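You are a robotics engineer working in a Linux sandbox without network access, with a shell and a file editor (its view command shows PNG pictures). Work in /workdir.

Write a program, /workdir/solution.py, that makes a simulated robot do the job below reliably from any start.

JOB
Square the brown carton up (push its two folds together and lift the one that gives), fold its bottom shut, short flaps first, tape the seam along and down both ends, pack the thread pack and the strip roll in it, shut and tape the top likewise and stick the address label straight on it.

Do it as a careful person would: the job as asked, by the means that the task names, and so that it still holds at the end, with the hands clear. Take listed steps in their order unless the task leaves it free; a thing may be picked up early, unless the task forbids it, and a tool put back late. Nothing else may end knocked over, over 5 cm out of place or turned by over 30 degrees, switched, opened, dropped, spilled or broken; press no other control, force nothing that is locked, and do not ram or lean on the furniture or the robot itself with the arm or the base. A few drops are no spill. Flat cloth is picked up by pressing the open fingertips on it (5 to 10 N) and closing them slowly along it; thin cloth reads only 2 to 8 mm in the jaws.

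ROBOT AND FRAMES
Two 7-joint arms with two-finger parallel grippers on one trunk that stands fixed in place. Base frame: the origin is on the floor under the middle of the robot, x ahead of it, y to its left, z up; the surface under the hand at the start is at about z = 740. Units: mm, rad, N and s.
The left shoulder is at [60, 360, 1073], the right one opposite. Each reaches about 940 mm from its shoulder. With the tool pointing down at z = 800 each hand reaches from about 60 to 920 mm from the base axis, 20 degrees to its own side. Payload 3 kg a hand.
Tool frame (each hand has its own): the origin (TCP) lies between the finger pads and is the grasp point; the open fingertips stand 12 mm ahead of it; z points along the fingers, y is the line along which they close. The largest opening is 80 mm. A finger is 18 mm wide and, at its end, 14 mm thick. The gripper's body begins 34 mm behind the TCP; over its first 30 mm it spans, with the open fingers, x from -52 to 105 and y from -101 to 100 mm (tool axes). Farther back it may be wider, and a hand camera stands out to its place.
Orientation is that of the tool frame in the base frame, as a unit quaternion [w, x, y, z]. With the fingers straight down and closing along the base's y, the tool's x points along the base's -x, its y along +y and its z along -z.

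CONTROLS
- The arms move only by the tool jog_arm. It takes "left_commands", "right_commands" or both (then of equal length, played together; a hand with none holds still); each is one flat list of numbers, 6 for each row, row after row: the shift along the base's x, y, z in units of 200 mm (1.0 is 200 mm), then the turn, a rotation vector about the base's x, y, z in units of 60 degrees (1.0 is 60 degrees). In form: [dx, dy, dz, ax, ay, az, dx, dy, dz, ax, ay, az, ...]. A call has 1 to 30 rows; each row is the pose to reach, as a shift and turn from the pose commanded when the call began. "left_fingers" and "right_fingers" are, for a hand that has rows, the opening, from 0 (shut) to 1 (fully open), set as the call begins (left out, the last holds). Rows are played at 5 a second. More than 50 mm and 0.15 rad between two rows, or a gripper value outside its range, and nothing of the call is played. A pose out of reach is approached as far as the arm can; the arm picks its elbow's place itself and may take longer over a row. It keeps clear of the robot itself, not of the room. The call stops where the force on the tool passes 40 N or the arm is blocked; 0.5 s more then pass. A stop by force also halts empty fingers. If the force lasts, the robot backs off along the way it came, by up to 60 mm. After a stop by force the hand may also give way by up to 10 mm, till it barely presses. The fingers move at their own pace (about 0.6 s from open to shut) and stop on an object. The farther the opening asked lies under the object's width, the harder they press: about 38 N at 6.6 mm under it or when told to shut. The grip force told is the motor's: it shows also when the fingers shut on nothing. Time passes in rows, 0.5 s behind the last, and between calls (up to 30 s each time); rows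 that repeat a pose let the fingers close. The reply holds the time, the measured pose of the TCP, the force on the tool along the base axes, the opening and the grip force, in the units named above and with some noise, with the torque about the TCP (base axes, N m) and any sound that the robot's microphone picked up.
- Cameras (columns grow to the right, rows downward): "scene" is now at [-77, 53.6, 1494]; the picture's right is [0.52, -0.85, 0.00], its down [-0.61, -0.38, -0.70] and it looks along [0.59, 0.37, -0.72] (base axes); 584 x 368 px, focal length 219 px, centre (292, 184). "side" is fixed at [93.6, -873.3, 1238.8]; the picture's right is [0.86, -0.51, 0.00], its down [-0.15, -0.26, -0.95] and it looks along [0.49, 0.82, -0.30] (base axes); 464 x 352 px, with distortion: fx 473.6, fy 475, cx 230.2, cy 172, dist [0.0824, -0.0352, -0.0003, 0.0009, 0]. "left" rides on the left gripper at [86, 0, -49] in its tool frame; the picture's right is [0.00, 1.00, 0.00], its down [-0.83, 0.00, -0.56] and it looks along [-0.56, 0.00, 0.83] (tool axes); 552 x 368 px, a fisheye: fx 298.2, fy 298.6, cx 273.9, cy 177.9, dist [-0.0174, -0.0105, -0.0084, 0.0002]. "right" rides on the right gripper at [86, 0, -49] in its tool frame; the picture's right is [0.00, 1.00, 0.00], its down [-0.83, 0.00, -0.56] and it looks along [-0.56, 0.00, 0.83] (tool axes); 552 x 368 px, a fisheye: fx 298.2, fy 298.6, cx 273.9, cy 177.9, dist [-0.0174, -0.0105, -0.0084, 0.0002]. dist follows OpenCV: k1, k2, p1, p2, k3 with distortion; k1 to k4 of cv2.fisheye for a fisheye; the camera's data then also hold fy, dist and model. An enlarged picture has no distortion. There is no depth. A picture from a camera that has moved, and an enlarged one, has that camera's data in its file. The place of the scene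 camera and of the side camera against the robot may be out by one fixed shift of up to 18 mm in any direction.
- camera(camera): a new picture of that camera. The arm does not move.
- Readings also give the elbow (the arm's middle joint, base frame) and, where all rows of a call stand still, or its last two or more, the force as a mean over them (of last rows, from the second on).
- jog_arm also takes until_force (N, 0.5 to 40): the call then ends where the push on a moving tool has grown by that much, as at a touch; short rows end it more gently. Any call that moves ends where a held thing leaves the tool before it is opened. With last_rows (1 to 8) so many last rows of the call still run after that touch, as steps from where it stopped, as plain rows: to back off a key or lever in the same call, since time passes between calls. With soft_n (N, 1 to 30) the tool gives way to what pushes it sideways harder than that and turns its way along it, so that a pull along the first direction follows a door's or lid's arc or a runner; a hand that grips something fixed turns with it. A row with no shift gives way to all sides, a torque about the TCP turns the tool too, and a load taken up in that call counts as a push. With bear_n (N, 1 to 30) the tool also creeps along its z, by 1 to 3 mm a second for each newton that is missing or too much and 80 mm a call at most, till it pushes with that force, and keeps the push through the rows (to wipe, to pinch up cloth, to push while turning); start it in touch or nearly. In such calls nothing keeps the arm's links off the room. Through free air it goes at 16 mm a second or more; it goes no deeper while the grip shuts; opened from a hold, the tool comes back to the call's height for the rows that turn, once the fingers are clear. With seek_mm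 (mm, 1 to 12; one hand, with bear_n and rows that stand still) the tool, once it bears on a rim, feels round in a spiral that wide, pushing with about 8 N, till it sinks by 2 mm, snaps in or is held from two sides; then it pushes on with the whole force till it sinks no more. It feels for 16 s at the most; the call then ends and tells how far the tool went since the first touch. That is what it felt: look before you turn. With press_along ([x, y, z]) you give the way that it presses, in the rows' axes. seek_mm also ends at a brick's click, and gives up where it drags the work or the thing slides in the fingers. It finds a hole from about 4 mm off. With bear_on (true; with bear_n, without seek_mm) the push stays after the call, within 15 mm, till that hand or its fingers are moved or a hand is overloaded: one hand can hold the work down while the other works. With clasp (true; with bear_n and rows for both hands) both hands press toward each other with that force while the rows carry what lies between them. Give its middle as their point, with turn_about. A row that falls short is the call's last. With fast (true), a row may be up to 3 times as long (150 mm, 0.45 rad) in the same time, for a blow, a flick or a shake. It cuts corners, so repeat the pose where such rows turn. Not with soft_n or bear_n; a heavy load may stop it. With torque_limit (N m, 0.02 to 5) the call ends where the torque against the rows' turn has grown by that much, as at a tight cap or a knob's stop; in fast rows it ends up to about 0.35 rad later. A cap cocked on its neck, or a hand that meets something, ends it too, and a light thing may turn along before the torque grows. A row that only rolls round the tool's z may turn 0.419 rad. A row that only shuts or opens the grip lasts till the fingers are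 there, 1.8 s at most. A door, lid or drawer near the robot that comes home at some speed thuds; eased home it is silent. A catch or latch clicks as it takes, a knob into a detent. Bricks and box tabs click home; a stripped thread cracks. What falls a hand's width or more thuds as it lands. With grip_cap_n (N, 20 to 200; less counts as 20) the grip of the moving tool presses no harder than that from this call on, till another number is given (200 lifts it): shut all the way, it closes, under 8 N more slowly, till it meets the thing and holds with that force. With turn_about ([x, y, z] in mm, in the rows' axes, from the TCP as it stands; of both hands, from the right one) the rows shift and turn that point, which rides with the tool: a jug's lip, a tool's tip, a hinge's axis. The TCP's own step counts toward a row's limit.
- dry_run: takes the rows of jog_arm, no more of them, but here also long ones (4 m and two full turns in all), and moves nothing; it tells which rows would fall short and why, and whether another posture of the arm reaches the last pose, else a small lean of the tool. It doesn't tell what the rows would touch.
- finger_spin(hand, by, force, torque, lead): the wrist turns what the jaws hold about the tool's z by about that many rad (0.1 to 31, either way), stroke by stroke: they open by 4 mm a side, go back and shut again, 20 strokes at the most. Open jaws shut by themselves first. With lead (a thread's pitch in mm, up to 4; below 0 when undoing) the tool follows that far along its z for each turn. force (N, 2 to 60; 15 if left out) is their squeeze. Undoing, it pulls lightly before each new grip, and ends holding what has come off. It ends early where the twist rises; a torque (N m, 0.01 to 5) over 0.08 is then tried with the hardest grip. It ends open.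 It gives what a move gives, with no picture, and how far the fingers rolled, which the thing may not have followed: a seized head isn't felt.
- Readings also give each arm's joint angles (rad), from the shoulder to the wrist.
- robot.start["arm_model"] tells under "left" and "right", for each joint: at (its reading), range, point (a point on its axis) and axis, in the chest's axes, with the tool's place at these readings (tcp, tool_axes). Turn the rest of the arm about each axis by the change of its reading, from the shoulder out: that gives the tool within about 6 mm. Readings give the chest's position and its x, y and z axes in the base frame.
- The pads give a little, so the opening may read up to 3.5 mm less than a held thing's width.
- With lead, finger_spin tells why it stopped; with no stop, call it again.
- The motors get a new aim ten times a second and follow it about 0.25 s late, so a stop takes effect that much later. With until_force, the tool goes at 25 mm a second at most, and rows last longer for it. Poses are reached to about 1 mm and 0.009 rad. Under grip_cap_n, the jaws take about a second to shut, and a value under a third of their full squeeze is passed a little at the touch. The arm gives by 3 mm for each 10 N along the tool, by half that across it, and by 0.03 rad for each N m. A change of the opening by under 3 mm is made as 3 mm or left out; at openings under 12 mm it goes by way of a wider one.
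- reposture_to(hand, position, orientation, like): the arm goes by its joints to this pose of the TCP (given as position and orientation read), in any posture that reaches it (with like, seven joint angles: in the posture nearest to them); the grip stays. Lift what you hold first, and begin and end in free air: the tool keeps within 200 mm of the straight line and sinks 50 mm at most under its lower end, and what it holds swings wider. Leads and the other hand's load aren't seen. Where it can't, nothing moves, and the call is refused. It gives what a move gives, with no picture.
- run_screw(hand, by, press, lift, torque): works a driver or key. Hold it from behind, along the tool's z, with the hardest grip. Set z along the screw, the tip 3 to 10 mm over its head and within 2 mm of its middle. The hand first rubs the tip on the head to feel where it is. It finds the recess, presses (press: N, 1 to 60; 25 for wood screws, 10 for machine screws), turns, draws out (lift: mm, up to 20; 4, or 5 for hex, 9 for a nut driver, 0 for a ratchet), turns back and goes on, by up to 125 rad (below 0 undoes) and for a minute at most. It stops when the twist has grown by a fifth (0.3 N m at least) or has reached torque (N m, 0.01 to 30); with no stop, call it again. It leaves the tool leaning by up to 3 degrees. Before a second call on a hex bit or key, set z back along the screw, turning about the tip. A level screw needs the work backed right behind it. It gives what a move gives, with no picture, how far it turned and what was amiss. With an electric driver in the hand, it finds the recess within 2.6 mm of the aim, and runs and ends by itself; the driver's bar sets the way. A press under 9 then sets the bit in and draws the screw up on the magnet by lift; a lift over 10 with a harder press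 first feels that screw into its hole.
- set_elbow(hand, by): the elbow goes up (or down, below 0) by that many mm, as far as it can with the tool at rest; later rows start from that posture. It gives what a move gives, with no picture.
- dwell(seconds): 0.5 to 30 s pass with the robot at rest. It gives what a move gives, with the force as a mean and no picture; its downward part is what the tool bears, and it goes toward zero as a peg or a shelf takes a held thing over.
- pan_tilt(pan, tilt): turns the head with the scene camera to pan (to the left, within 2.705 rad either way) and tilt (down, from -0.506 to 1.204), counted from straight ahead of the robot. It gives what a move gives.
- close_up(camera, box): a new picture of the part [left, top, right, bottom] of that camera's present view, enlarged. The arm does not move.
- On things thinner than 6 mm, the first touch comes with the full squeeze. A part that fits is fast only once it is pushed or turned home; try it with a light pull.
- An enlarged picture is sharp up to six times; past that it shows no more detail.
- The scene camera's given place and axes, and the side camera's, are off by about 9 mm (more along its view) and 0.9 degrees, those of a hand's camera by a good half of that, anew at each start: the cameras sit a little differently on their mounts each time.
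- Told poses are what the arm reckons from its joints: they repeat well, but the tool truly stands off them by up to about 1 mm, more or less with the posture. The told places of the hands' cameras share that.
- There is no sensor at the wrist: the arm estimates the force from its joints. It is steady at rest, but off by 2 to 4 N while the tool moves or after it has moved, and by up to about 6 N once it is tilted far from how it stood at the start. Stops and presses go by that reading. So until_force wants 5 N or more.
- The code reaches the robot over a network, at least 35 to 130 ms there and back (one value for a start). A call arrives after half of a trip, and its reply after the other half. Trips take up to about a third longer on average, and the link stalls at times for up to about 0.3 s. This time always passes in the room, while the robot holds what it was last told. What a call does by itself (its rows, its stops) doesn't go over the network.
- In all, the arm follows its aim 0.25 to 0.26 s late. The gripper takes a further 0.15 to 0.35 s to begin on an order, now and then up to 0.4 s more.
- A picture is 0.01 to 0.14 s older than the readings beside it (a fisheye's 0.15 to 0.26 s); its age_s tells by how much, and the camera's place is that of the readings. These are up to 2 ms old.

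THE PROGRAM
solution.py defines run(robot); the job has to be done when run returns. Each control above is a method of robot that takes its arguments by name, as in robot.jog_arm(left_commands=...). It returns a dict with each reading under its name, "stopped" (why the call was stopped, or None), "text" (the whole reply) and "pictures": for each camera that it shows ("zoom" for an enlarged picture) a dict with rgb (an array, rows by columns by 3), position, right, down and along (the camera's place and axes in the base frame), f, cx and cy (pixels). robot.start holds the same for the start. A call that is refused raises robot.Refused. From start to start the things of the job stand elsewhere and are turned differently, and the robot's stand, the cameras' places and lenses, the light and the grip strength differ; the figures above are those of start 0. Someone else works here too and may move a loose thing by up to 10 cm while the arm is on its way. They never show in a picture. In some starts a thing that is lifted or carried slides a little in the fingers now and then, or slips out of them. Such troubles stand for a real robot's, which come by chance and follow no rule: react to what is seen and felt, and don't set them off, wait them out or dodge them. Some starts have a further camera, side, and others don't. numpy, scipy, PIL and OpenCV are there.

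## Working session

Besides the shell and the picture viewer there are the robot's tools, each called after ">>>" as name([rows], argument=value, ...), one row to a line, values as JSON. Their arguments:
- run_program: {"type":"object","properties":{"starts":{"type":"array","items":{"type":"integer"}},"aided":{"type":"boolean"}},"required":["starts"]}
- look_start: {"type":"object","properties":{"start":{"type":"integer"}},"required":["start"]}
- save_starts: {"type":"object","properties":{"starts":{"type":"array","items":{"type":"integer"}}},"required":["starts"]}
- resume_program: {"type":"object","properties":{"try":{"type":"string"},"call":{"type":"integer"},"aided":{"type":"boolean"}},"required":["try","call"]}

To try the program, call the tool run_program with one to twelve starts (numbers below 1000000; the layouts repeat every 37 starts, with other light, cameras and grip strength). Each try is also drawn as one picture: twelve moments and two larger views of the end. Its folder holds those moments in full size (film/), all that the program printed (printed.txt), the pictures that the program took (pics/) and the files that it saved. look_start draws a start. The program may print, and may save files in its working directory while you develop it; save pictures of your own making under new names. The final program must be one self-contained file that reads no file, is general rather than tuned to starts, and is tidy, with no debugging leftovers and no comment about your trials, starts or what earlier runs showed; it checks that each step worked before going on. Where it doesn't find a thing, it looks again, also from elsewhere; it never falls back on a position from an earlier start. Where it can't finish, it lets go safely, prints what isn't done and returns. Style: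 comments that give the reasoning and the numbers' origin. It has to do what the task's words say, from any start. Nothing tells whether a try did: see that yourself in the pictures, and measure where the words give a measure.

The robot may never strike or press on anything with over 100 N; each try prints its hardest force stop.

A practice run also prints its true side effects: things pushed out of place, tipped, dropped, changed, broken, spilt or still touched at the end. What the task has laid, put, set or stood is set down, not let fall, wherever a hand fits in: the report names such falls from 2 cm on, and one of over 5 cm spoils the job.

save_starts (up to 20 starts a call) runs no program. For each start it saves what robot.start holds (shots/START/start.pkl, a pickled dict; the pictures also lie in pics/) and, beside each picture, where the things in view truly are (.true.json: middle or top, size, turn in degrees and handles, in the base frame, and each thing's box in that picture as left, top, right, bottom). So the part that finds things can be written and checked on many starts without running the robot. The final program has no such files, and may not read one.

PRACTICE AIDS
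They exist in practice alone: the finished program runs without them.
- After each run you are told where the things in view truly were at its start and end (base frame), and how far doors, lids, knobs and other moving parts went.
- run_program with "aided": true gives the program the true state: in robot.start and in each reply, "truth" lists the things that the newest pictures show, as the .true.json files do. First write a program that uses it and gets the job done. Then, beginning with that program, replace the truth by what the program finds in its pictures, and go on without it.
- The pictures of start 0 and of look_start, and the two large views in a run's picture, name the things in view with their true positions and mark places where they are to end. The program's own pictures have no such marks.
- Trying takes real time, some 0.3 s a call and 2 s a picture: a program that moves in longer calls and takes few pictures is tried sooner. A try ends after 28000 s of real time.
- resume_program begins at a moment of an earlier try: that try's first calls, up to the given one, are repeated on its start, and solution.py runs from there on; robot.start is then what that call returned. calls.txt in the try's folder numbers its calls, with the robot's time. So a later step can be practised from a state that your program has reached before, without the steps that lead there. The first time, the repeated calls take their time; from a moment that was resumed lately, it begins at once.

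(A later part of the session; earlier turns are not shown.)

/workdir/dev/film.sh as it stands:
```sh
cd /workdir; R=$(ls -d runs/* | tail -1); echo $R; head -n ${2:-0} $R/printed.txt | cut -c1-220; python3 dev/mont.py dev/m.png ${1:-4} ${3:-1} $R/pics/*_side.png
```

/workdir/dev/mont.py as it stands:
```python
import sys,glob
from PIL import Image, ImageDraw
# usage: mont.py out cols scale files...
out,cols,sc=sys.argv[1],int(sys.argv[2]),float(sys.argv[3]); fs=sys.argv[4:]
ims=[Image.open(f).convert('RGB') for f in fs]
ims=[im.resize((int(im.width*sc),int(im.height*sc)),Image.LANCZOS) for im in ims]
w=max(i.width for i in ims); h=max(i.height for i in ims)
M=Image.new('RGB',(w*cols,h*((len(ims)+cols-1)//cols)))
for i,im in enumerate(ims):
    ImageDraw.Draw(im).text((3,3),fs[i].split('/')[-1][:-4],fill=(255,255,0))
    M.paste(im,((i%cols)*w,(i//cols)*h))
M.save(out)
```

>>> resume_program(try="048_start5", call=291, aided=true)

```text
start 5: the program ran to its end; ended at 530 s after 62 calls; force stops 0; side effects: none; picture: runs/049_start5/film.png
truly, at the start (base frame, mm): brown carton middle [635.0, 34.0, 742.0], turned -87.0 degrees; thread pack middle [660.0, 242.0, 765.0], turned -135.0 degrees; brown carton inside top [595.0, 32.0, 813.0], turned -87.0 degrees; strip roll middle [649.0, 352.0, 765.0], turned -31.0 degrees; address label middle [835.0, 250.0, 815.0], turned -98.0 degrees; brown carton back wall middle [643.0, -106.0, 751.0], turned to 178.0 degrees (shut 90.0, open 0.0); brown carton right wall middle [644.0, -136.0, 744.0], turned to 2.0 degrees (shut 90.0, open 0.0); brown carton back bottom flap middle [562.0, -111.0, 751.0], turned to 0.0 degrees (shut 90.0, open 0.0); brown carton back top flap middle [724.0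, -101.0, 751.0], turned to 0.0 degrees (shut 90.0, open 0.0); brown carton right bottom flap middle [567.0, -140.0, 744.0], turned to -0.0 degrees (shut 90.0, open 0.0); brown carton right top flap middle [722.0, -132.0, 744.0], turned to -0.0 degrees (shut 90.0, open 0.0); brown carton front bottom flap middle [554.0, 29.0, 742.0], turned to 0.0 degrees (shut 90.0, open 0.0); brown carton front top flap middle [716.0, 38.0, 742.0], turned to 0.0 degrees (shut 90.0, open 0.0); brown carton left wall middle [633.0, 64.0, 748.0], turned to 2.0 degrees (shut 90.0, open 0.0); brown carton left bottom flap middle [556.0, 59.0, 748.0], turned to 0.0 degrees (shut 90.0, open 0.0); brown carton left top flap middle [710.0, 68.0, 748.0], turned to 0.0 degrees (shut 90.0, open 0.0)
truly, at the end (base frame, mm): brown carton middle [495.0, 76.0, 787.0], turned 0.0 degrees; thread pack middle [537.0, 16.0, 772.0], turned -179.0 degrees; brown carton inside top [495.0, 4.0, 748.0], turned 0.0 degrees; strip roll middle [453.0, -4.0, 773.0], turned -119.0 degrees; address label middle [835.0, 250.0, 815.0], turned -98.0 degrees; brown carton back top flap middle [497.0, -54.0, 866.0], turned to 23.5 degrees (shut 90.0, open 0.0); brown carton front top flap middle [495.0, 69.0, 868.0], turned to 11.6 degrees (shut 90.0, open 0.0); brown carton back wall middle [497.0, -68.0, 787.0], turned to 91.1 degrees (shut 90.0, open 0.0); brown carton right top flap middle [562.0, 3.0, 832.0], turned to 84.7 degrees (shut 90.0, open 0.0); brown carton left top flap middle [429.0, 5.0, 835.0], turned to 80.2 degrees (shut 90.0, open 0.0); brown carton back bottom flap middle [497.0, -32.0, 742.0], turned to 90.2 degrees (shut 90.0, open 0.0); brown carton right wall middle [598.0, 4.0, 787.0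], turned to 88.9 degrees (shut 90.0, open 0.0); brown carton left wall middle [394.0, 4.0, 787.0], turned to 88.9 degrees (shut 90.0, open 0.0); brown carton right bottom flap middle [562.0, 3.0, 746.0], turned to 89.9 degrees (shut 90.0, open 0.0); brown carton left bottom flap middle [430.0, 5.0, 746.0], turned to 89.9 degrees (shut 90.0, open 0.0); brown carton front bottom flap middle [495.0, 40.0, 742.0], turned to 90.2 degrees (shut 90.0, open 0.0)
truly, parts that move: brown carton back wall turns from 90 (shut) to 0 (open) degrees: 178 at the start, 91.1 to 178 on the way, 91.1 at the end; brown carton right wall turns from 90 (shut) to 0 (open) degrees: 2 at the start, 2 to 88.9 on the way, 88.9 at the end; brown carton back bottom flap turns from 90 (shut) to 0 (open) degrees: 0 at the start, 0 to 90.5 on the way, 90.2 at the end; brown carton back top flap turns from 90 (shut) to 0 (open) degrees: 0 at the start, -80 to 90.3 on the way, 23.5 at the end; brown carton right bottom flap turns from 90 (shut) to 0 (open) degrees: -0 at the start, -0 to 92.3 on the way, 89.9 at the end; brown carton right top flap turns from 90 (shut) to 0 (open) degrees: -0 at the start, -0 to 115.5 on the way, 84.7 at the end; brown carton front bottom flap turns from 90 (shut) to 0 (open) degrees: 0 at the start, 0 to 90.6 on the way, 90.2 at the end; brown carton front top flap turns from 90 (shut) to 0 (open) degrees: 0 at the start, -77.5 to 75.7 on the way, 11.6 at the end
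6.0, 102.0, 787.0] yaw -1.0 tilt 90 | bbf:90 btf:0 bw:91 fbf:90 ftf:-77 lbf:90 ltf:91 lw:88 rbf:90 rtf:91 rw:88
#36 499.1 r [498.9 -25.  879.1] err [ 0.4 -0.9 -0.2] F [ 0.7 -2.1  2.1] op 50.2 ey -288.1 
   TRUTH C [496.0, 103.0, 787.0] yaw -1.0 tilt 90 | bbf:90 btf:38 bw:91 fbf:90 ftf:-77 lbf:90 ltf:90 lw:88 rbf:90 rtf:91 rw:88
#38 501.0 r [497.9  -7.9 864.3] err [-0.6  0.6  1.2] F [ 1.  -1.8  4.5] op 49.9 ey -279.0 
   TRUTH C [496.0, 103.0, 787.0] yaw -1.0 tilt 90 | bbf:90 btf:67 bw:91 fbf:90 ftf:-77 lbf:90 ltf:91 lw:88 rbf:90 rtf:91 rw:88
#40 502.4 r [498.7  -4.1 857.6] err [0.2 0.8 1.7] F [ 1.2 -2.5  4.9] op 49.9 ey -276.2 
   TRUTH C [496.0, 103.0, 787.0] yaw -1.0 tilt 90 | bbf:90 btf:76 bw:91 fbf:90 ftf:-77 lbf:90 ltf:91 lw:88 rbf:90 rtf:91 rw:88
   TRUTH C [496.0, 103.0, 787.0] yaw -1.0 tilt 90 | bbf:90 btf:76 bw:91 fbf:90 ftf:-77 lbf:90 ltf:88 lw:88 rbf:90 rtf:89 rw:88
#45 repost left [498.2 243.1 928.2] [0.106, 0.197, -0.239, 2.445, 1.314, 1.367, 0.504] [202.1, 365.0, 1366.9] 
#47 515.6 l [498.6 153.1 870.1] err [0.1 0.1 0.1] F [-2.2 -2.   0.4] op 49.9 ey 329.0 
   TRUTH C [496.0, 103.0, 787.0] yaw -1.0 tilt 90 | bbf:90 btf:76 bw:91 fbf:90 ftf:-38 lbf:89 ltf:88 lw:88 rbf:89 rtf:89 rw:88
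#49 518.2 l [498.4 118.2 887.3] err [-0.1 -0.2 -0.6] F [-2.6  0.4  0.2] op 49.9 ey 320.8 
   TRUTH C [496.0, 94.0, 807.0] yaw -1.0 tilt 98 | bbf:90 btf:86 bw:91 fbf:90 ftf:-28 lbf:89 ltf:89 lw:88 rbf:89 rtf:89 rw:88
#51 520.5 l [498.6  87.  879.7] err [0.1 1.9 0.4] F [-3.1  3.3  2.6] op 49.9 ey 309.0 
   TRUTH C [495.0, 88.0, 816.0] yaw 0.0 tilt 102 | bbf:90 btf:90 bw:91 fbf:90 ftf:7 lbf:89 ltf:90 lw:88 rbf:89 rtf:90 rw:88
#53 522.3 l [499.7  71.7 863.6] err [1.2 2.2 0.5] F [-0.7  5.3  2.5] op 49.9 ey 301.1 
   TRUTH C [496.0, 76.0, 787.0] yaw 0.0 tilt 90 | bbf:90 btf:80 bw:91 fbf:90 ftf:41 lbf:89 ltf:88 lw:88 rbf:89 rtf:89 rw:88
#55 523.6 l [499.7  66.8 858.5] err [1.2 0.9 2.6] F [0.1 2.5 7.6] op 49.9 ey 298.0 
   TRUTH C [496.0, 76.0, 787.0] yaw 0.0 tilt 90 | bbf:90 btf:80 bw:91 fbf:90 ftf:59 lbf:89 ltf:88 lw:88 rbf:89 rtf:89 rw:88
#57 525.4 l [500.1  70.7 851.2] err [ 1.6 -0.5  4.5] F [-2.2  1.  14. ] op 49.9 ey 298.0 
#57 525.4 r [499.4 -11.5 849.9] err [ 0.9 -1.3  3.2] F [ 0.8 -4.7  9.2] op 49.9 ey -276.9 
   TRUTH C [496.0, 78.0, 787.0] yaw 0.0 tilt 90 | bbf:90 btf:87 bw:91 fbf:90 ftf:75 lbf:89 ltf:89 lw:88 rbf:89 rtf:89 rw:88
   TRUTH C [495.0, 76.0, 787.0] yaw 0.0 tilt 90 | bbf:90 btf:23 bw:91 fbf:90 ftf:11 lbf:89 ltf:80 lw:88 rbf:89 rtf:84 rw:88
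RESUME 62
```

```bash
sh /workdir/dev/film.sh 3 0; head -48 /workdir/runs/049_start5/printed.txt | sed 's/bbf:[0-9]* //; s/[blr]w:[0-9]*//g; s/[flr]bf:[0-9]*//g; s/ey .*//' | cut -c1-200
```

```text
runs/049_start5
#2 repost right [ 399.9 -200.  1000. ] [-0.949, -1.41, 1.19, 2.597, 1.164, 1.625, 1.121] [-56.1, -66.1, 1154.0] 
#3 461.5 l [668.6  29.9 884.2] err [ 0.1 -0.6 -0. ] F [0.  1.3 1.4] op 80.0 
#3 461.5 r [328.1  30.3 884.2] err [-0.4 -0.2 -0. ] F [-0.3 -0.5  1.4] op 80.0 
#4 464.6 l [621.6  30.2 876.9] err [ 1.1 -0.3 -0.4] F [ 5.9 -1.   0.8] op 79.3 
#4 464.6 r [375.   31.  876.9] err [-1.5  0.5 -0.4] F [-5.1  0.2 -0.2] op 79.3 
   TRUTH C [496.0, 102.0, 787.0] yaw -1.0 tilt 90 | btf:-77   ftf:-77  ltf:46   rtf:43 
#6 466.5 l [620.   28.8 857.2] err [-0.5 -1.7  3. ] F [-2.6  0.7  8.5] op 80.0 
#6 466.5 r [377.7  30.7 856.7] err [1.2 0.2 2.5] F [0.5 0.1 4.9] op 80.0 
   TRUTH C [496.0, 102.0, 787.0] yaw -1.0 tilt 90 | btf:-77   ftf:-77  ltf:69   rtf:66 
#8 468.1 l [618.7  28.5 841.6] err [-1.8 -2.   2.4] F [-4.6  1.6  9.8] op 80.0 
#8 468.1 r [378.9  30.7 842.1] err [2.4 0.2 2.9] F [ 3.3 -0.3  7.8] op 80.0 
   TRUTH C [496.0, 102.0, 787.0] yaw -1.0 tilt 90 | btf:-77   ftf:-77  ltf:91   rtf:92 
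#10 469.4 l [619.1  28.5 835.8] err [-1.4 -2.   3.5] F [-2.   2.8  8.5] op 80.0 
#10 469.4 r [378.   31.  835.6] err [1.5 0.5 3.4] F [ 2.2 -0.8  8.4] op 80.0 
   TRUTH C [496.0, 102.0, 787.0] yaw -1.0 tilt 90 | btf:-77   ftf:-77  ltf:106   rtf:109 
#12 470.8 l [619.9  28.6 833.4] err [-0.6 -1.9  7.1] F [-3.5  4.1 15.1] op 80.0 
#12 470.8 r [377.1  30.8 831.8] err [0.6 0.3 5.5] F [-0.7 -1.5 13.4] op 79.8 
   TRUTH C [496.0, 102.0, 787.0] yaw -1.0 tilt 90 | btf:-77   ftf:-77  ltf:114   rtf:115 
#14 471.9 l [620.1  28.5 832.9] err [-0.4 -2.  11.6] F [-4.3  3.7 23. ] op 80.0 
#14 471.9 r [377.3  30.9 830.8] err [0.8 0.4 9.5] F [-3.9 -0.6 24.2] op 79.5 
   TRUTH C [496.0, 102.0, 787.0] yaw -1.0 tilt 90 | btf:-77   ftf:-77  ltf:114   rtf:115 
   TRUTH C [496.0, 102.0, 787.0] yaw -1.0 tilt 90 | btf:-77   ftf:-77  ltf:62   rtf:63 
#21 480.8 l [498.8  69.7 873.8] err [ 0.3 -0.8  0. ] F [ 0.5 -1.4 -0.1] op 80.0 
   TRUTH C [496.0, 102.0, 787.0] yaw -1.0 tilt 90 | btf:-77   ftf:-77  ltf:64   rtf:63 
#23 482.3 l [498.6  70.1 858.7] err [ 0.1 -0.4 -0. ] F [0.2 1.7 2.7] op 80.0 
   TRUTH C [496.0, 102.0, 787.0] yaw -1.0 tilt 90 | btf:-77   ftf:-77  ltf:76   rtf:76 
#25 483.7 l [498.   69.8 848.9] err [-0.5 -0.7  0.1] F [-0.7  2.2  2.4] op 80.0 
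   TRUTH C [496.0, 102.0, 787.0] yaw -1.0 tilt 90 | btf:-77   ftf:-77  ltf:84   rtf:85 
#27 485.0 l [498.   69.8 842.2] err [-0.5 -0.7  0.5] F [-0.5  0.9  4.1] op 79.6 
   TRUTH C [496.0, 102.0, 787.0] yaw -1.0 tilt 90 | btf:-77   ftf:-77  ltf:90   rtf:91 
RESUME 29
#30 repost right [ 498.7 -183.2  927.5] [0.206, 0.188, -0.187, 2.459, 1.438, 1.286, 0.517] [198.9, -346.9, 1368.0] 
#32 494.2 r [498.1 -92.3 869.3] err [-0.4 -0.3 -0.7] F [-1.  -0.8  0.8] op 49.9 
   TRUTH C [496.0, 102.0, 787.0] yaw -1.0 tilt 90 | btf:-40   ftf:-77  ltf:91   rtf:91 
#34 496.8 r [498.6 -58.3 888.1] err [ 0.1 -0.9  0.2] F [-1.  -2.4  0.5] op 49.9 
   TRUTH C [496.0, 102.0, 787.0] yaw -1.0 tilt 90 | btf:0   ftf:-77  ltf:91   rtf:91 
#36 499.1 r [498.9 -25.  879.1] err [ 0.4 -0.9 -0.2] F [ 0.7 -2.1  2.1] op 50.2 
   TRUTH C [496.0, 103.0, 787.0] yaw -1.0 tilt 90 | btf:38   ftf:-77  ltf:90   rtf:91 
#38 501.0 r [497.9  -7.9 864.3] err [-0.6  0.6  1.2] F [ 1.  -1.8  4.5] op 49.9 
   TRUTH C [496.0, 103.0, 787.0] yaw -1.0 tilt 90 | btf:67   ftf:-77  ltf:91   rtf:91 
#40 502.4 r [498.7  -4.1 857.6] err [0.2 0.8 1.7] F [ 1.2 -2.5  4.9] op 49.9 
   TRUTH C [496.0, 103.0, 787.0] yaw -1.0 tilt 90 | btf:76   ftf:-77  ltf:91   rtf:91 
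   TRUTH C [496.0, 103.0, 787.0] yaw -1.0 tilt 90 | btf:76   ftf:-77  ltf:88   rtf:89 
#45 repost left [498.2 243.1 928.2] [0.106, 0.197, -0.239, 2.445, 1.314, 1.367, 0.504] [202.1, 365.0, 1366.9] 
#47 515.6 l [498.6 153.1 870.1] err [0.1 0.1 0.1] F [-2.2 -2.   0.4] op 49.9 
   TRUTH C [496.0, 103.0, 787.0] yaw -1.0 tilt 90 | btf:76   ftf:-38  ltf:88   rtf:89 
#49 518.2 l [498.4 118.2 887.3] err [-0.1 -0.2 -0.6] F [-2.6  0.4  0.2] op 49.9 
   TRUTH C [496.0, 94.0, 807.0] yaw -1.0 tilt 98 | btf:86   ftf:-28  ltf:89   rtf:89 
```

View /workdir/dev/m.png

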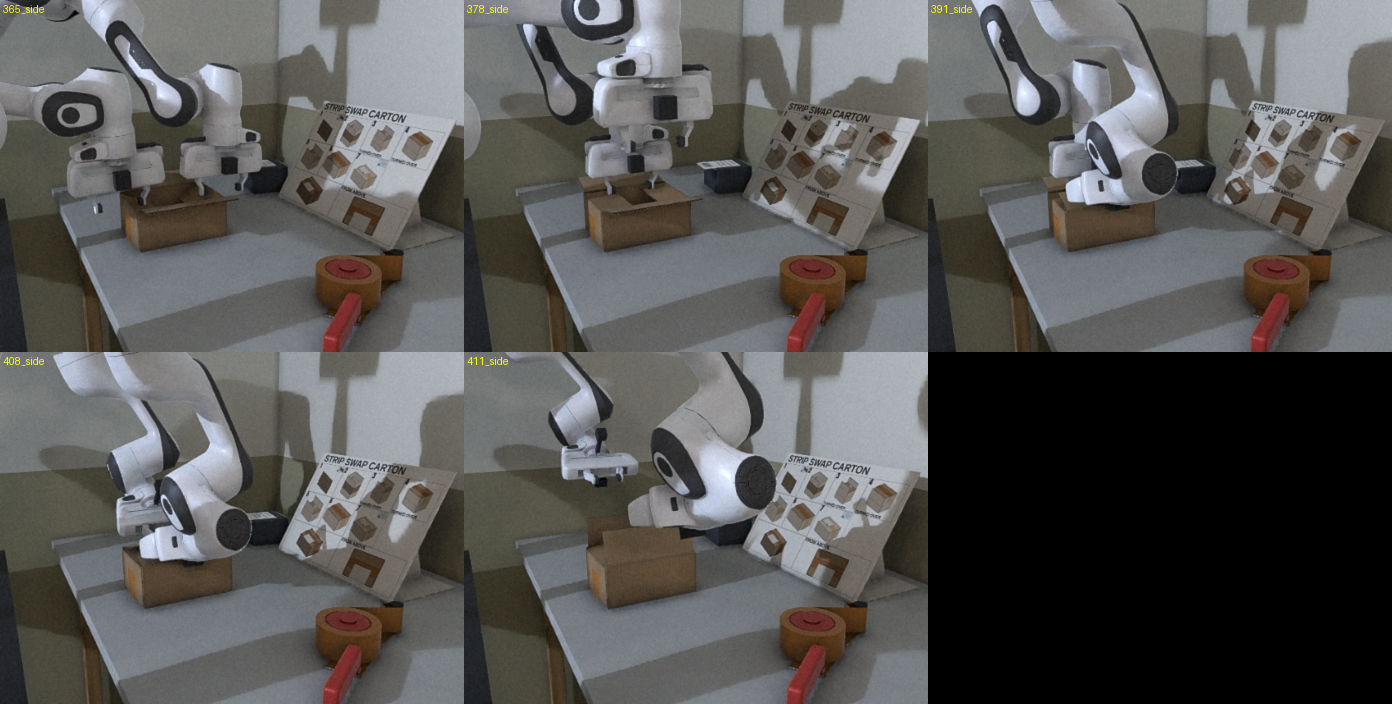

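```bash
cd /workdir; cat dev/lib0.py; cat dev/steps.py
```

```text
import numpy as np, cv2, kin
from scipy.spatial.transform import Rotation as Rot, Slerp
np.set_printoptions(precision=1,suppress=True,linewidth=160)
def A(*x): return np.array(x if len(x)>1 else x[0],float)
def unit(v): v=np.asarray(v,float); return v/np.linalg.norm(v)
def q2R(q): return Rot.from_quat([q[1],q[2],q[3],q[0]]).as_matrix()
def R2q(R): x,y,z,w=Rot.from_matrix(R).as_quat(); return [w,x,y,z]
def rot(ax,deg): return Rot.from_rotvec(unit(ax)*np.radians(deg)).as_matrix()
X,Y,Z=np.eye(3)
DOWN=np.array([[-1,0,0],[0,1,0],[0,0,-1.]]).T
def down(yaw=0): return rot(Z,yaw)@DOWN
def frame(z,y):
    z=unit(z); y=unit(np.asarray(y,float)-z*np.dot(y,z)); return np.column_stack([np.cross(y,z),y,z])
CAMP=A(86,0,-49); CAMR=np.column_stack([A(0,1,0),unit([-.827,0,-.562]),unit([-.562,0,.827])])
def campose(eye,target,right):
    al=unit(A(target)-A(eye)); r=unit(A(right)-al*np.dot(right,al)); Rc=np.column_stack([r,np.cross(al,r),al])
    R=Rc@CAMR.T; return A(eye)-R@CAMP,R
HULL=np.array([[x,y,z] for x in(-31,31) for y in(-101,101) for z in(-36,-100)]+[[-52,y,z] for y in(-20,20) for z in(-36,-80)]+[[105,y,z] for y in(-15,15) for z in(-45,-70)]+[[80,y,-36] for y in(-15,15)],float)
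class Rig:
    def __init__(s,robot):
        s.robot=robot; s.r=robot.start; s.cmd={}; s.n=0
        for h in('left','right'): s.sync(h)
    def pose(s,h): return A(s.r[h+'_position']),q2R(s.r[h+'_orientation'])
    def sync(s,h): s.cmd[h]=s.pose(h)
    def force(s,h): return A(s.r[h+'_force'])
    def call(s,name,**k):
        s.r={**s.r,**getattr(s.robot,name)(**k)}; s.n+=1
        import json
        with open('log.jsonl','a') as f: f.write(json.dumps({'n':s.n,'name':name,'args':k,'r':{a:b for a,b in s.r.items() if a not in('pictures',)}},default=lambda o:np.asarray(o).tolist())+'\n')
        return s.r
    def move(s,left=None,right=None,step=40,turn=0.14,lf=None,rf=None,hold=0,log=True,**k):
        ways={h:(w if isinstance(w,list) else [w]) for h,w in(('left',left),('right',right)) if w is not None}
        n=max(len(w) for w in ways.values())
        cur={h:s.cmd[h] for h in ways}; rows={h:[] for h in ways}
        for i in range(n):
            nxt={}
            for h,w in ways.items():
                p,R=w[min(i,len(w)-1)]
                nxt[h]=(cur[h][0] if p is None else A(p),cur[h][1] if R is None else R)
            rv={h:Rot.from_matrix(nxt[h][1]@cur[h][1].T).as_rotvec() for h in ways}
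            m=max(1,*[int(np.ceil(max(np.linalg.norm(nxt[h][0]-cur[h][0])/step,np.linalg.norm(rv[h])/turn)-1e-6)) for h in ways])
            for j in range(1,m+1):
                for h in ways: rows[h].append((cur[h][0]+(nxt[h][0]-cur[h][0])*j/m,Rot.from_rotvec(rv[h]*j/m).as_matrix()@cur[h][1]))
            cur=nxt
        for h in ways: rows[h]+=[rows[h][-1]]*hold
        for h in ways:
            for p,R in rows[h]:
                zz=(HULL@R.T+p)[:,2].min()
                if zz<741: raise RuntimeError('hull under the table %s %s %.1f'%(h,p,zz))
        N=len(next(iter(rows.values()))); a=0
        while a<N:
            nc=int(np.ceil((N-a)/30)); per=int(np.ceil((N-a)/nc))
            if 'left' in ways:
                for attempt in range(2):
                    q=A(s.r['left_joint angles']); ok=0
                    for p,R in rows['left'][a:a+per]:
                        q=kin.ik('left',q,p,R)
                        if kin.fk('left',q)[2][2:4,1].max()>395: break
                        ok+=1
                    if ok>=min(per,2) or attempt: break
                    s.call('set_elbow',hand='left',by=150); print('  elbow',s.r['left_elbow'],s.r['left_joint angles'],s.extra())
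                per=max(ok,1)
            kw=dict(k)
            for h in ways:
                p0,R0=s.cmd[h]
                kw[h+'_commands']=[float(v) for p,R in rows[h][a:a+per] for v in(*((p-p0)/200),*(Rot.from_matrix(R@R0.T).as_rotvec()/(np.pi/3)))]
            if lf is not None: kw['left_fingers']=lf/80
            if rf is not None: kw['right_fingers']=rf/80
            s.call('jog_arm',**kw)
            for h in ways: s.cmd[h]=rows[h][a:a+per][-1]
            if 'out of reach' in s.r['text']: raise RuntimeError(s.extra())
            if s.r['stopped']:
                for h in ways: s.sync(h)
                break
            a+=per
        for h in ways:
            e=s.pose(h)[0]-s.cmd[h][0]
            if log: print('#%d'%s.n,'%.1f'%s.r['clock'],h[0],s.pose(h)[0],'err',e,'F',s.force(h),'op',s.r[h+'_opening'],'ey',s.r[h+'_elbow'][1], s.extra() if h==list(ways)[-1] else '')
            if np.linalg.norm(e)>12 or 'bear_n' in k or 'soft_n' in k: s.sync(h)
        return s.r['stopped']
    def extra(s):
        keep=[l for l in s.r['text'].split('\n') if not l.startswith(('clock','left_','right_','chest','head pan','left joints','right joints'))]
        return ' | '.join(k.replace('the force on the tool changed by as much as was asked','TOUCH').split('; the commanded')[0] for k in keep if not k.startswith(('stops so far','hardest')))[:200]
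    def pic(s,c): return s.call('camera',camera=c)['pictures'][c]
    def zoom(s,c,box): return s.call('close_up',camera=c,box=[int(b) for b in box])['pictures']['zoom']
    def truth(s): return {t['name']:t for t in s.r.get('truth',[])}
def tr(g,cam='scene',names=()):
    g.pic(cam); T=g.truth(); o=[]
    c=T.get('brown carton')
    if c: o.append('C %s yaw %s tilt %s'%(c['centre'],c['yaw'],c['tilt']))
    o.append(' '.join('%s:%d'%(''.join(w[0] for w in n.split()[2:]),t['now']) for n,t in sorted(T.items()) if 'now' in t))
    for n in names:
        if n in T: o.append('%s %s'%(n,{k:v for k,v in T[n].items() if k in('centre','yaw','tilt','handles','size')}))
    print('   TRUTH',' | '.join(o)); return T
from cam import project
def zat(g,cam,P,half,p=None):
    p=p or g.pic(cam); u,v=project(p,P); H,W=p['rgb'].shape[:2]
    u=np.clip(u,half,W-1-half); v=np.clip(v,half,H-1-half)
    return g.zoom(cam,[u-half,v-half,u+half,v+half])
def repost(g,h,pose,like=None):
    k=dict(hand=h,position=[float(x) for x in pose[0]],orientation=[float(x) for x in R2q(pose[1])])
    if like is not None: k['like']=[float(x) for x in like]
    g.call('reposture_to',**k); g.cmd[h]=pose
    print('#%d'%g.n,'repost',h,g.pose(h)[0],g.r[h+'_joint angles'],g.r[h+'_elbow'],g.extra())
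def gunpose(roller,T,psi):
    a=-Z*np.cos(np.radians(psi))-T*np.sin(np.radians(psi)); c=np.cross(-Z,-T); b=np.cross(c,a)
    return roller-184*a+37.5*b, np.column_stack([-a,b,-c])
from lib0 import *
sin=lambda a:np.sin(np.radians(a)); cos=lambda a:np.cos(np.radians(a))
class Fail(Exception): pass
def must(st):
    if st: raise Fail(st)
def ang(g):
    T=tr(g); return T
class Sq:
    def __init__(s,g,c2): s.g=g; s.c=A(c2)
    def W(s,a,u,h): return A(s.c[0],s.c[1]+170-140*(1-cos(min(a,90)))-u,743.5+h)
    def L(s,a,pre,lift,t=None):
        t=np.interp(a,[15,45],[0,25]) if t is None else t
        zz=A(sin(t),-cos(t)); mx=A(cos(t),sin(t)); h=-2.5+12*cos(t)+9*sin(t)
        tip=A(0,h)+9*mx+12*zz
        u=-tip[0]-3.5*sin(a)+(0 if tip[1]>0 else -np.tan(np.radians(t))*tip[1])
        u=min(u,(A(-sin(a),cos(a))@(A(0,h)+50*mx-45*zz)-3.5)/sin(a))
        return s.W(a,u+pre,h+lift),rot(X,-t)@down(-90)
    def P(s,a,pre,lift):
        return s.W(a,200+140*cos(a)+3.5*sin(a)+9-pre,140*sin(a)-3.5*cos(a)+4+lift),down(90)
    def V(s,a,pre,gap,w=50):
        t=np.interp(a,[100,125],[15,0]); t0=15
        zt=A(-sin(t),-cos(t)); yt=A(-cos(t),sin(t))
        # the top fingertip keeps its place on the back wall from 90 degrees on
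        b=min(a,90); y0=A(-cos(t0),sin(t0)); hl=140*sin(b)+3.5+gap; hr=hl-w*sin(t0)
        Q=A(200+140*cos(b)+3.5*sin(b),140*sin(b)-3.5*cos(b))
        ur=max(Q[0]+(Q[1]-hr)*-np.tan(np.radians(t0)), 200+(3.5+hr*cos(b))/sin(b))
        tip=A(ur-pre,hr)+w*y0+140*A(cos(a)-cos(b),sin(a)-sin(b))
        p=tip-w/2*yt-12*zt
        return s.W(a,*p),rot(X,t)@down(0)
    def open(s):
        g=s.g; c2=s.c; zt=752.5; RL=down(-90); RR=down(90)
        g.move(left=(c2+200*Y+Z*800,RL),right=(c2-200*Y+Z*800,RR),lf=50,rf=50,log=False)
        g.move(left=(c2+200*Y+Z*760,RL),right=(c2-200*Y+Z*760,RR),step=15,log=False)
        must(g.move(left=[(c2+200*Y+Z*zt,RL),(c2+168.5*Y+Z*zt,RL)],right=[(c2-200*Y+Z*zt,RR),(c2-168.5*Y+Z*zt,RR)],step=4,hold=2))
        must(g.move(right=(c2-168.5*Y+Z*(zt+15),RR),step=3,hold=1,log=False))
        pre=lambda a:np.interp(a,[8,14,22,45,90],[9,6.5,3.5,2,1.5]); lift=lambda a:np.interp(a,[8,16],[0,4])
        aa=[10,12,14,16,19,22,26,30,35,40,45,50,55,60,65,70,75,80,85,90]
        must(g.move(right=[s.P(a,pre(a),lift(a)) for a in aa],left=[s.L(a,pre(a),lift(a)) for a in aa],hold=1)); tr(g)
        aa=[80,70,60,50,45,35]; pre=lambda a:np.interp(a,[35,50,80],[-4,0,1])
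        must(g.move(right=[s.P(a,pre(a),3) for a in aa],left=[s.L(a,pre(a),3,25) for a in aa])); tr(g)
    def over(s,top=150,hold=0):
        g=s.g; a0=35
        p=g.cmd['right'][0]; v=s.V(a0,-32,0)
        g.move(right=[(p+A(0,-10,70),None),(v[0]+Z*55,v[1])],log=False)
        must(g.move(right=v,left=s.L(a0,-2,1.5,25),step=10,log=False)); tr(g)
        pre=lambda a:np.interp(a,[22,45,90,100],[3,2,1.5,0]); gap=lambda a:np.interp(a,[35,42,75,90,105,125],[0,2,1,-6,-5,-1])
        must(g.move(right=s.V(35,2.5,0),left=s.L(35,2.5,1.5,25),step=6)); tr(g)
        aa=[40,45,50,55,60,65,70,75,80,85,89,93]
        must(g.move(right=[s.V(a,pre(a),gap(a)) for a in aa],left=[s.L(a,pre(a),1.5,25) for a in aa],step=14,hold=1)); tr(g)
        pl=g.cmd['left'][0]
        g.move(left=(pl+A(0,12,0),None),step=3); tr(g)
        g.move(left=[(pl+A(0,30,5),None),(pl+A(0,60,170),None),((500,250,1000),down(-90))],log=False); tr(g)
        must(g.move(right=[s.V(a,pre(a),gap(a)) for a in np.arange(95,top+1,5)],step=13,hold=1)); tr(g)
        if hold: g.call('dwell',seconds=hold)
        must(g.move(right=[s.V(a,pre(a),np.interp(a,[95,125],[2,-1])) for a in np.arange(top-5,94,-5)],step=13,hold=1)); tr(g)
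        g.move(right=(g.cmd['right'][0]+A(0,-30,50),None),step=15,log=False); tr(g)

def hands(C,Rc,at,pitch,sq,beta=70,half=103.5):
    """C centre of the tube; Rc its turn since the clasp; at: contact offset (x,z) at the clasp"""
    out={}
    for h,sg in(('left',1),('right',-1)):
        R=rot(Y,pitch)@rot(X,-sg*beta)@down(90*sg)
        p=A(at[0],sg*(half-sq),at[1])-R@A(9,0,12)
        out[h]=(C+Rc@p,Rc@R)
    return out
def go(g,seq,**k):
    return g.move(left=[s['left'] for s in seq],right=[s['right'] for s in seq],**k)
def roll(g,C0,C1,at,pitch,yaw0=0,yaw1=0,turn=90,top=893,sq=8,beta=80,like=None,op=70,half=103.5):
    C0=A(C0); C1=A(C1); R0=rot(Z,yaw0); R1=rot(Z,yaw1)@rot(Y,turn)
    H=lambda C,R,s:hands(C,R,at,pitch,s,beta,half)
    if like is not None:
        P=H(C0+Z*110,R0,-60)
        for h in('right','left'): repost(g,h,P[h],like)
    go(g,[H(C0+Z*110,R0,-35)],lf=op,rf=op,log=False)
    must(go(g,[H(C0,R0,-20)],step=25,log=False))
    must(go(g,[H(C0,R0,sq)],step=4,hold=2))
    seq=[H(C0+Z*10,R0,sq),H(A(C0[0],C0[1],top),R0,sq)]
    for f in np.linspace(0,1,7)[1:]:
        C=C0+(C1-C0)*f; C[2]=top
        seq.append(H(C,rot(Z,yaw0+(yaw1-yaw0)*f)@rot(Y,turn*f),sq))
    must(go(g,seq+[H(C1+Z*10,R1,sq)],step=12,turn=.09,log=False)); tr(g)
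    must(go(g,[H(C1,R1,sq)],step=4,hold=1)); tr(g)
    go(g,[H(C1,R1,-8)],step=4,log=False)
    go(g,[H(C1,R1,-35)],step=30,log=False); tr(g)
def pairF(C,y,z,beta,cam=1):
    o={}
    for h,sg in(('left',1),('right',-1)):
        R=rot(X,-sg*beta)@down(90*sg*cam); o[h]=(C+A(0,sg*y,z)-R@A(0,0,12),R)
    return o
def pairV(C,y,z):
    """inner finger's inner-face corner at y, z from the rim's centre; hands open 80"""
    return {h:(C+A(0,sg*(y+40),z+12),down(0)) for h,sg in(('left',1),('right',-1))}
def gp(roller,psi,T=-X):
    a=-Z*cos(psi)-T*sin(psi); c=np.cross(Z,T); b=np.cross(c,a)
    return A(roller)-178*a+37.5*b, np.column_stack([-a,b,-c])
def getgun(g):
    for i in range(3):
        T=tr(g,'side',names=['red tape gun']); t=T['red tape gun']; yaw=t['yaw']; a=rot(Z,yaw)@X
        G=A(*t['handles'][0][:2],770)+56*a
        if i==0:
            g.move(right=(A(520,-330,1000),None),log=False)
            repost(g,'right',(G+Z*150,down(yaw)),[0,0,0,2.3,0,1,0.6])
        g.move(right=(G+Z*50,down(yaw)),rf=50,log=False)
        g.move(right=(G,down(yaw)),step=12,log=False)
        g.move(right=(None,None),rf=0,hold=4)
        st=g.move(right=[(G+Z*20,None),(G+A(0,0,300),None)],step=25)
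        if not st and g.r['right_opening']>15: return G,yaw
        print(g.r['text'][-600:])
    raise Fail('gun')
def gpf(roller,psi,n,f,T=-X):
    """pose to command so that the roller stands at `roller` while the carton pushes it with f along n"""
    p,R=gp(roller,psi,T); F=f*unit(n); tau=np.cross(A(roller)-p,F)/1000
    return p-0.22*F, Rot.from_rotvec(-0.03*tau).as_matrix()@R
def rol(g):
    p,R=g.pose('right'); r=p+R@A(-178,-37.5,0); print('     roller',r,'psi %.1f'%np.degrees(np.arctan2(-R[0,0],R[2,0])),'tau',g.r['right_torque']); return r
class Tape:
    def __init__(s,g,cx,cy,zt): s.g=g; s.cx,s.cy,s.zt=cx,cy,zt; s.L=178.; s.heard=''
    def nominal(s,t):
        """t: (phi, run). phi -90 far wall, 0 top, 90 near wall"""
        phi,run=t; n=A(-sin(phi),0,cos(phi))
        if phi==0: return A(s.cx-run,s.cy,s.zt+12),n
        c=A(s.cx-np.sign(phi)*99.5,s.cy,s.zt-4.5)
        return c+16*n-Z*run,n
    def pose(s,t,psi,f):
        P,n=s.nominal(t); p,R=gp(P,psi); p=p+R[:,0]*(s.L-178); F=f*n
        return p-0.3*F, Rot.from_rotvec(-0.04*np.cross(P-p,F)/1000).as_matrix()@R
    def resid(s,t):
        p,R=s.g.pose('right'); P,n=s.nominal(t); return n@(p+R@A(-s.L,-37.5,0)-P)
    def go(s,*ws,step=5):
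        st=s.g.move(right=[s.pose(*w) for w in ws],step=step,turn=.05,hold=1,log=False); r=s.resid(ws[-1][0]); g=s.g
        print('#%d'%g.n,ws[-1],'res %.1f'%r,'cx %.1f L %.1f'%(s.cx,s.L),'F',g.force('right'),'tau',g.r['right_torque'][1],'op',g.r['right_opening'],g.extra())
        must(st); return r
class Tape:
    def __init__(s,g,cx,cy,zt): s.g=g; s.cx,s.cy,s.zt=cx,cy,zt; s.L=178.
    def pose(s,u,h,psi,phi=0,f=0):
        """u along x from centre, h above top: the roller's centre"""
        P=A(s.cx+u,s.cy,s.zt+h); p,R=gp(P,psi); p=p+R[:,0]*(s.L-178); F=f*A(-sin(phi),0,cos(phi))
        return p-0.3*F, Rot.from_rotvec(-0.04*np.cross(P-p,F)/1000).as_matrix()@R
    def at(s):
        p,R=s.g.pose('right'); r=p+R@A(-s.L,-37.5,0); return r[0]-s.cx,r[2]-s.zt
    def go(s,*ws,step=5):
        st=s.g.move(right=[s.pose(*w) for w in ws],step=step,turn=.05,hold=1,log=False); g=s.g; u,h=s.at()
        print('#%d'%g.n,A(ws[-1]),'at %.1f %.1f'%(u,h),'cx %.1f L %.1f'%(s.cx,s.L),'F',g.force('right'),'tau',g.r['right_torque'][1],'op',g.r['right_opening'],g.extra())
        must(st); return u-ws[-1][0],h-ws[-1][1]
def spread_tip(b,beta=45,r=50):
    """fingertip (outward, up) from the hinge that bends a long flap outward by b"""
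    u=A(sin(beta),cos(beta)); w=A(cos(beta),-sin(beta)); d=A(sin(b),cos(b)); n=A(-cos(b),sin(b))
    if b<beta: return 70*d+1.75*n-np.interp(b,[0,beta],[13,70-r])*u-9*w
    return r*d+(1.75+9*abs(cos(b-beta)))*n
def fold_tip(a,beta=70,r=50):
    """fingertip (outward, up) from the hinge that holds a long flap at a (0 up, 90 shut) from outside"""
    u=A(sin(beta),cos(beta)); w=A(cos(beta),-sin(beta)); d=A(-sin(a),cos(a)); n=A(cos(a),sin(a))
    if a<-beta: return 70*d+1.75*n-(70-r)*u+9*w
    return r*d+(1.75+9*abs(cos(a+beta)))*n
def side(C,yz,beta): return pairF(C,71.75+yz[0],yz[1],beta)
def ends(C,x,z):
    """straddling hands at the two ends along x; left far, right near"""
    return {'left':(C+A(x+40,0,z+12),down(-90)),'right':(C+A(-x-40,0,z+12),down(-90))}
```

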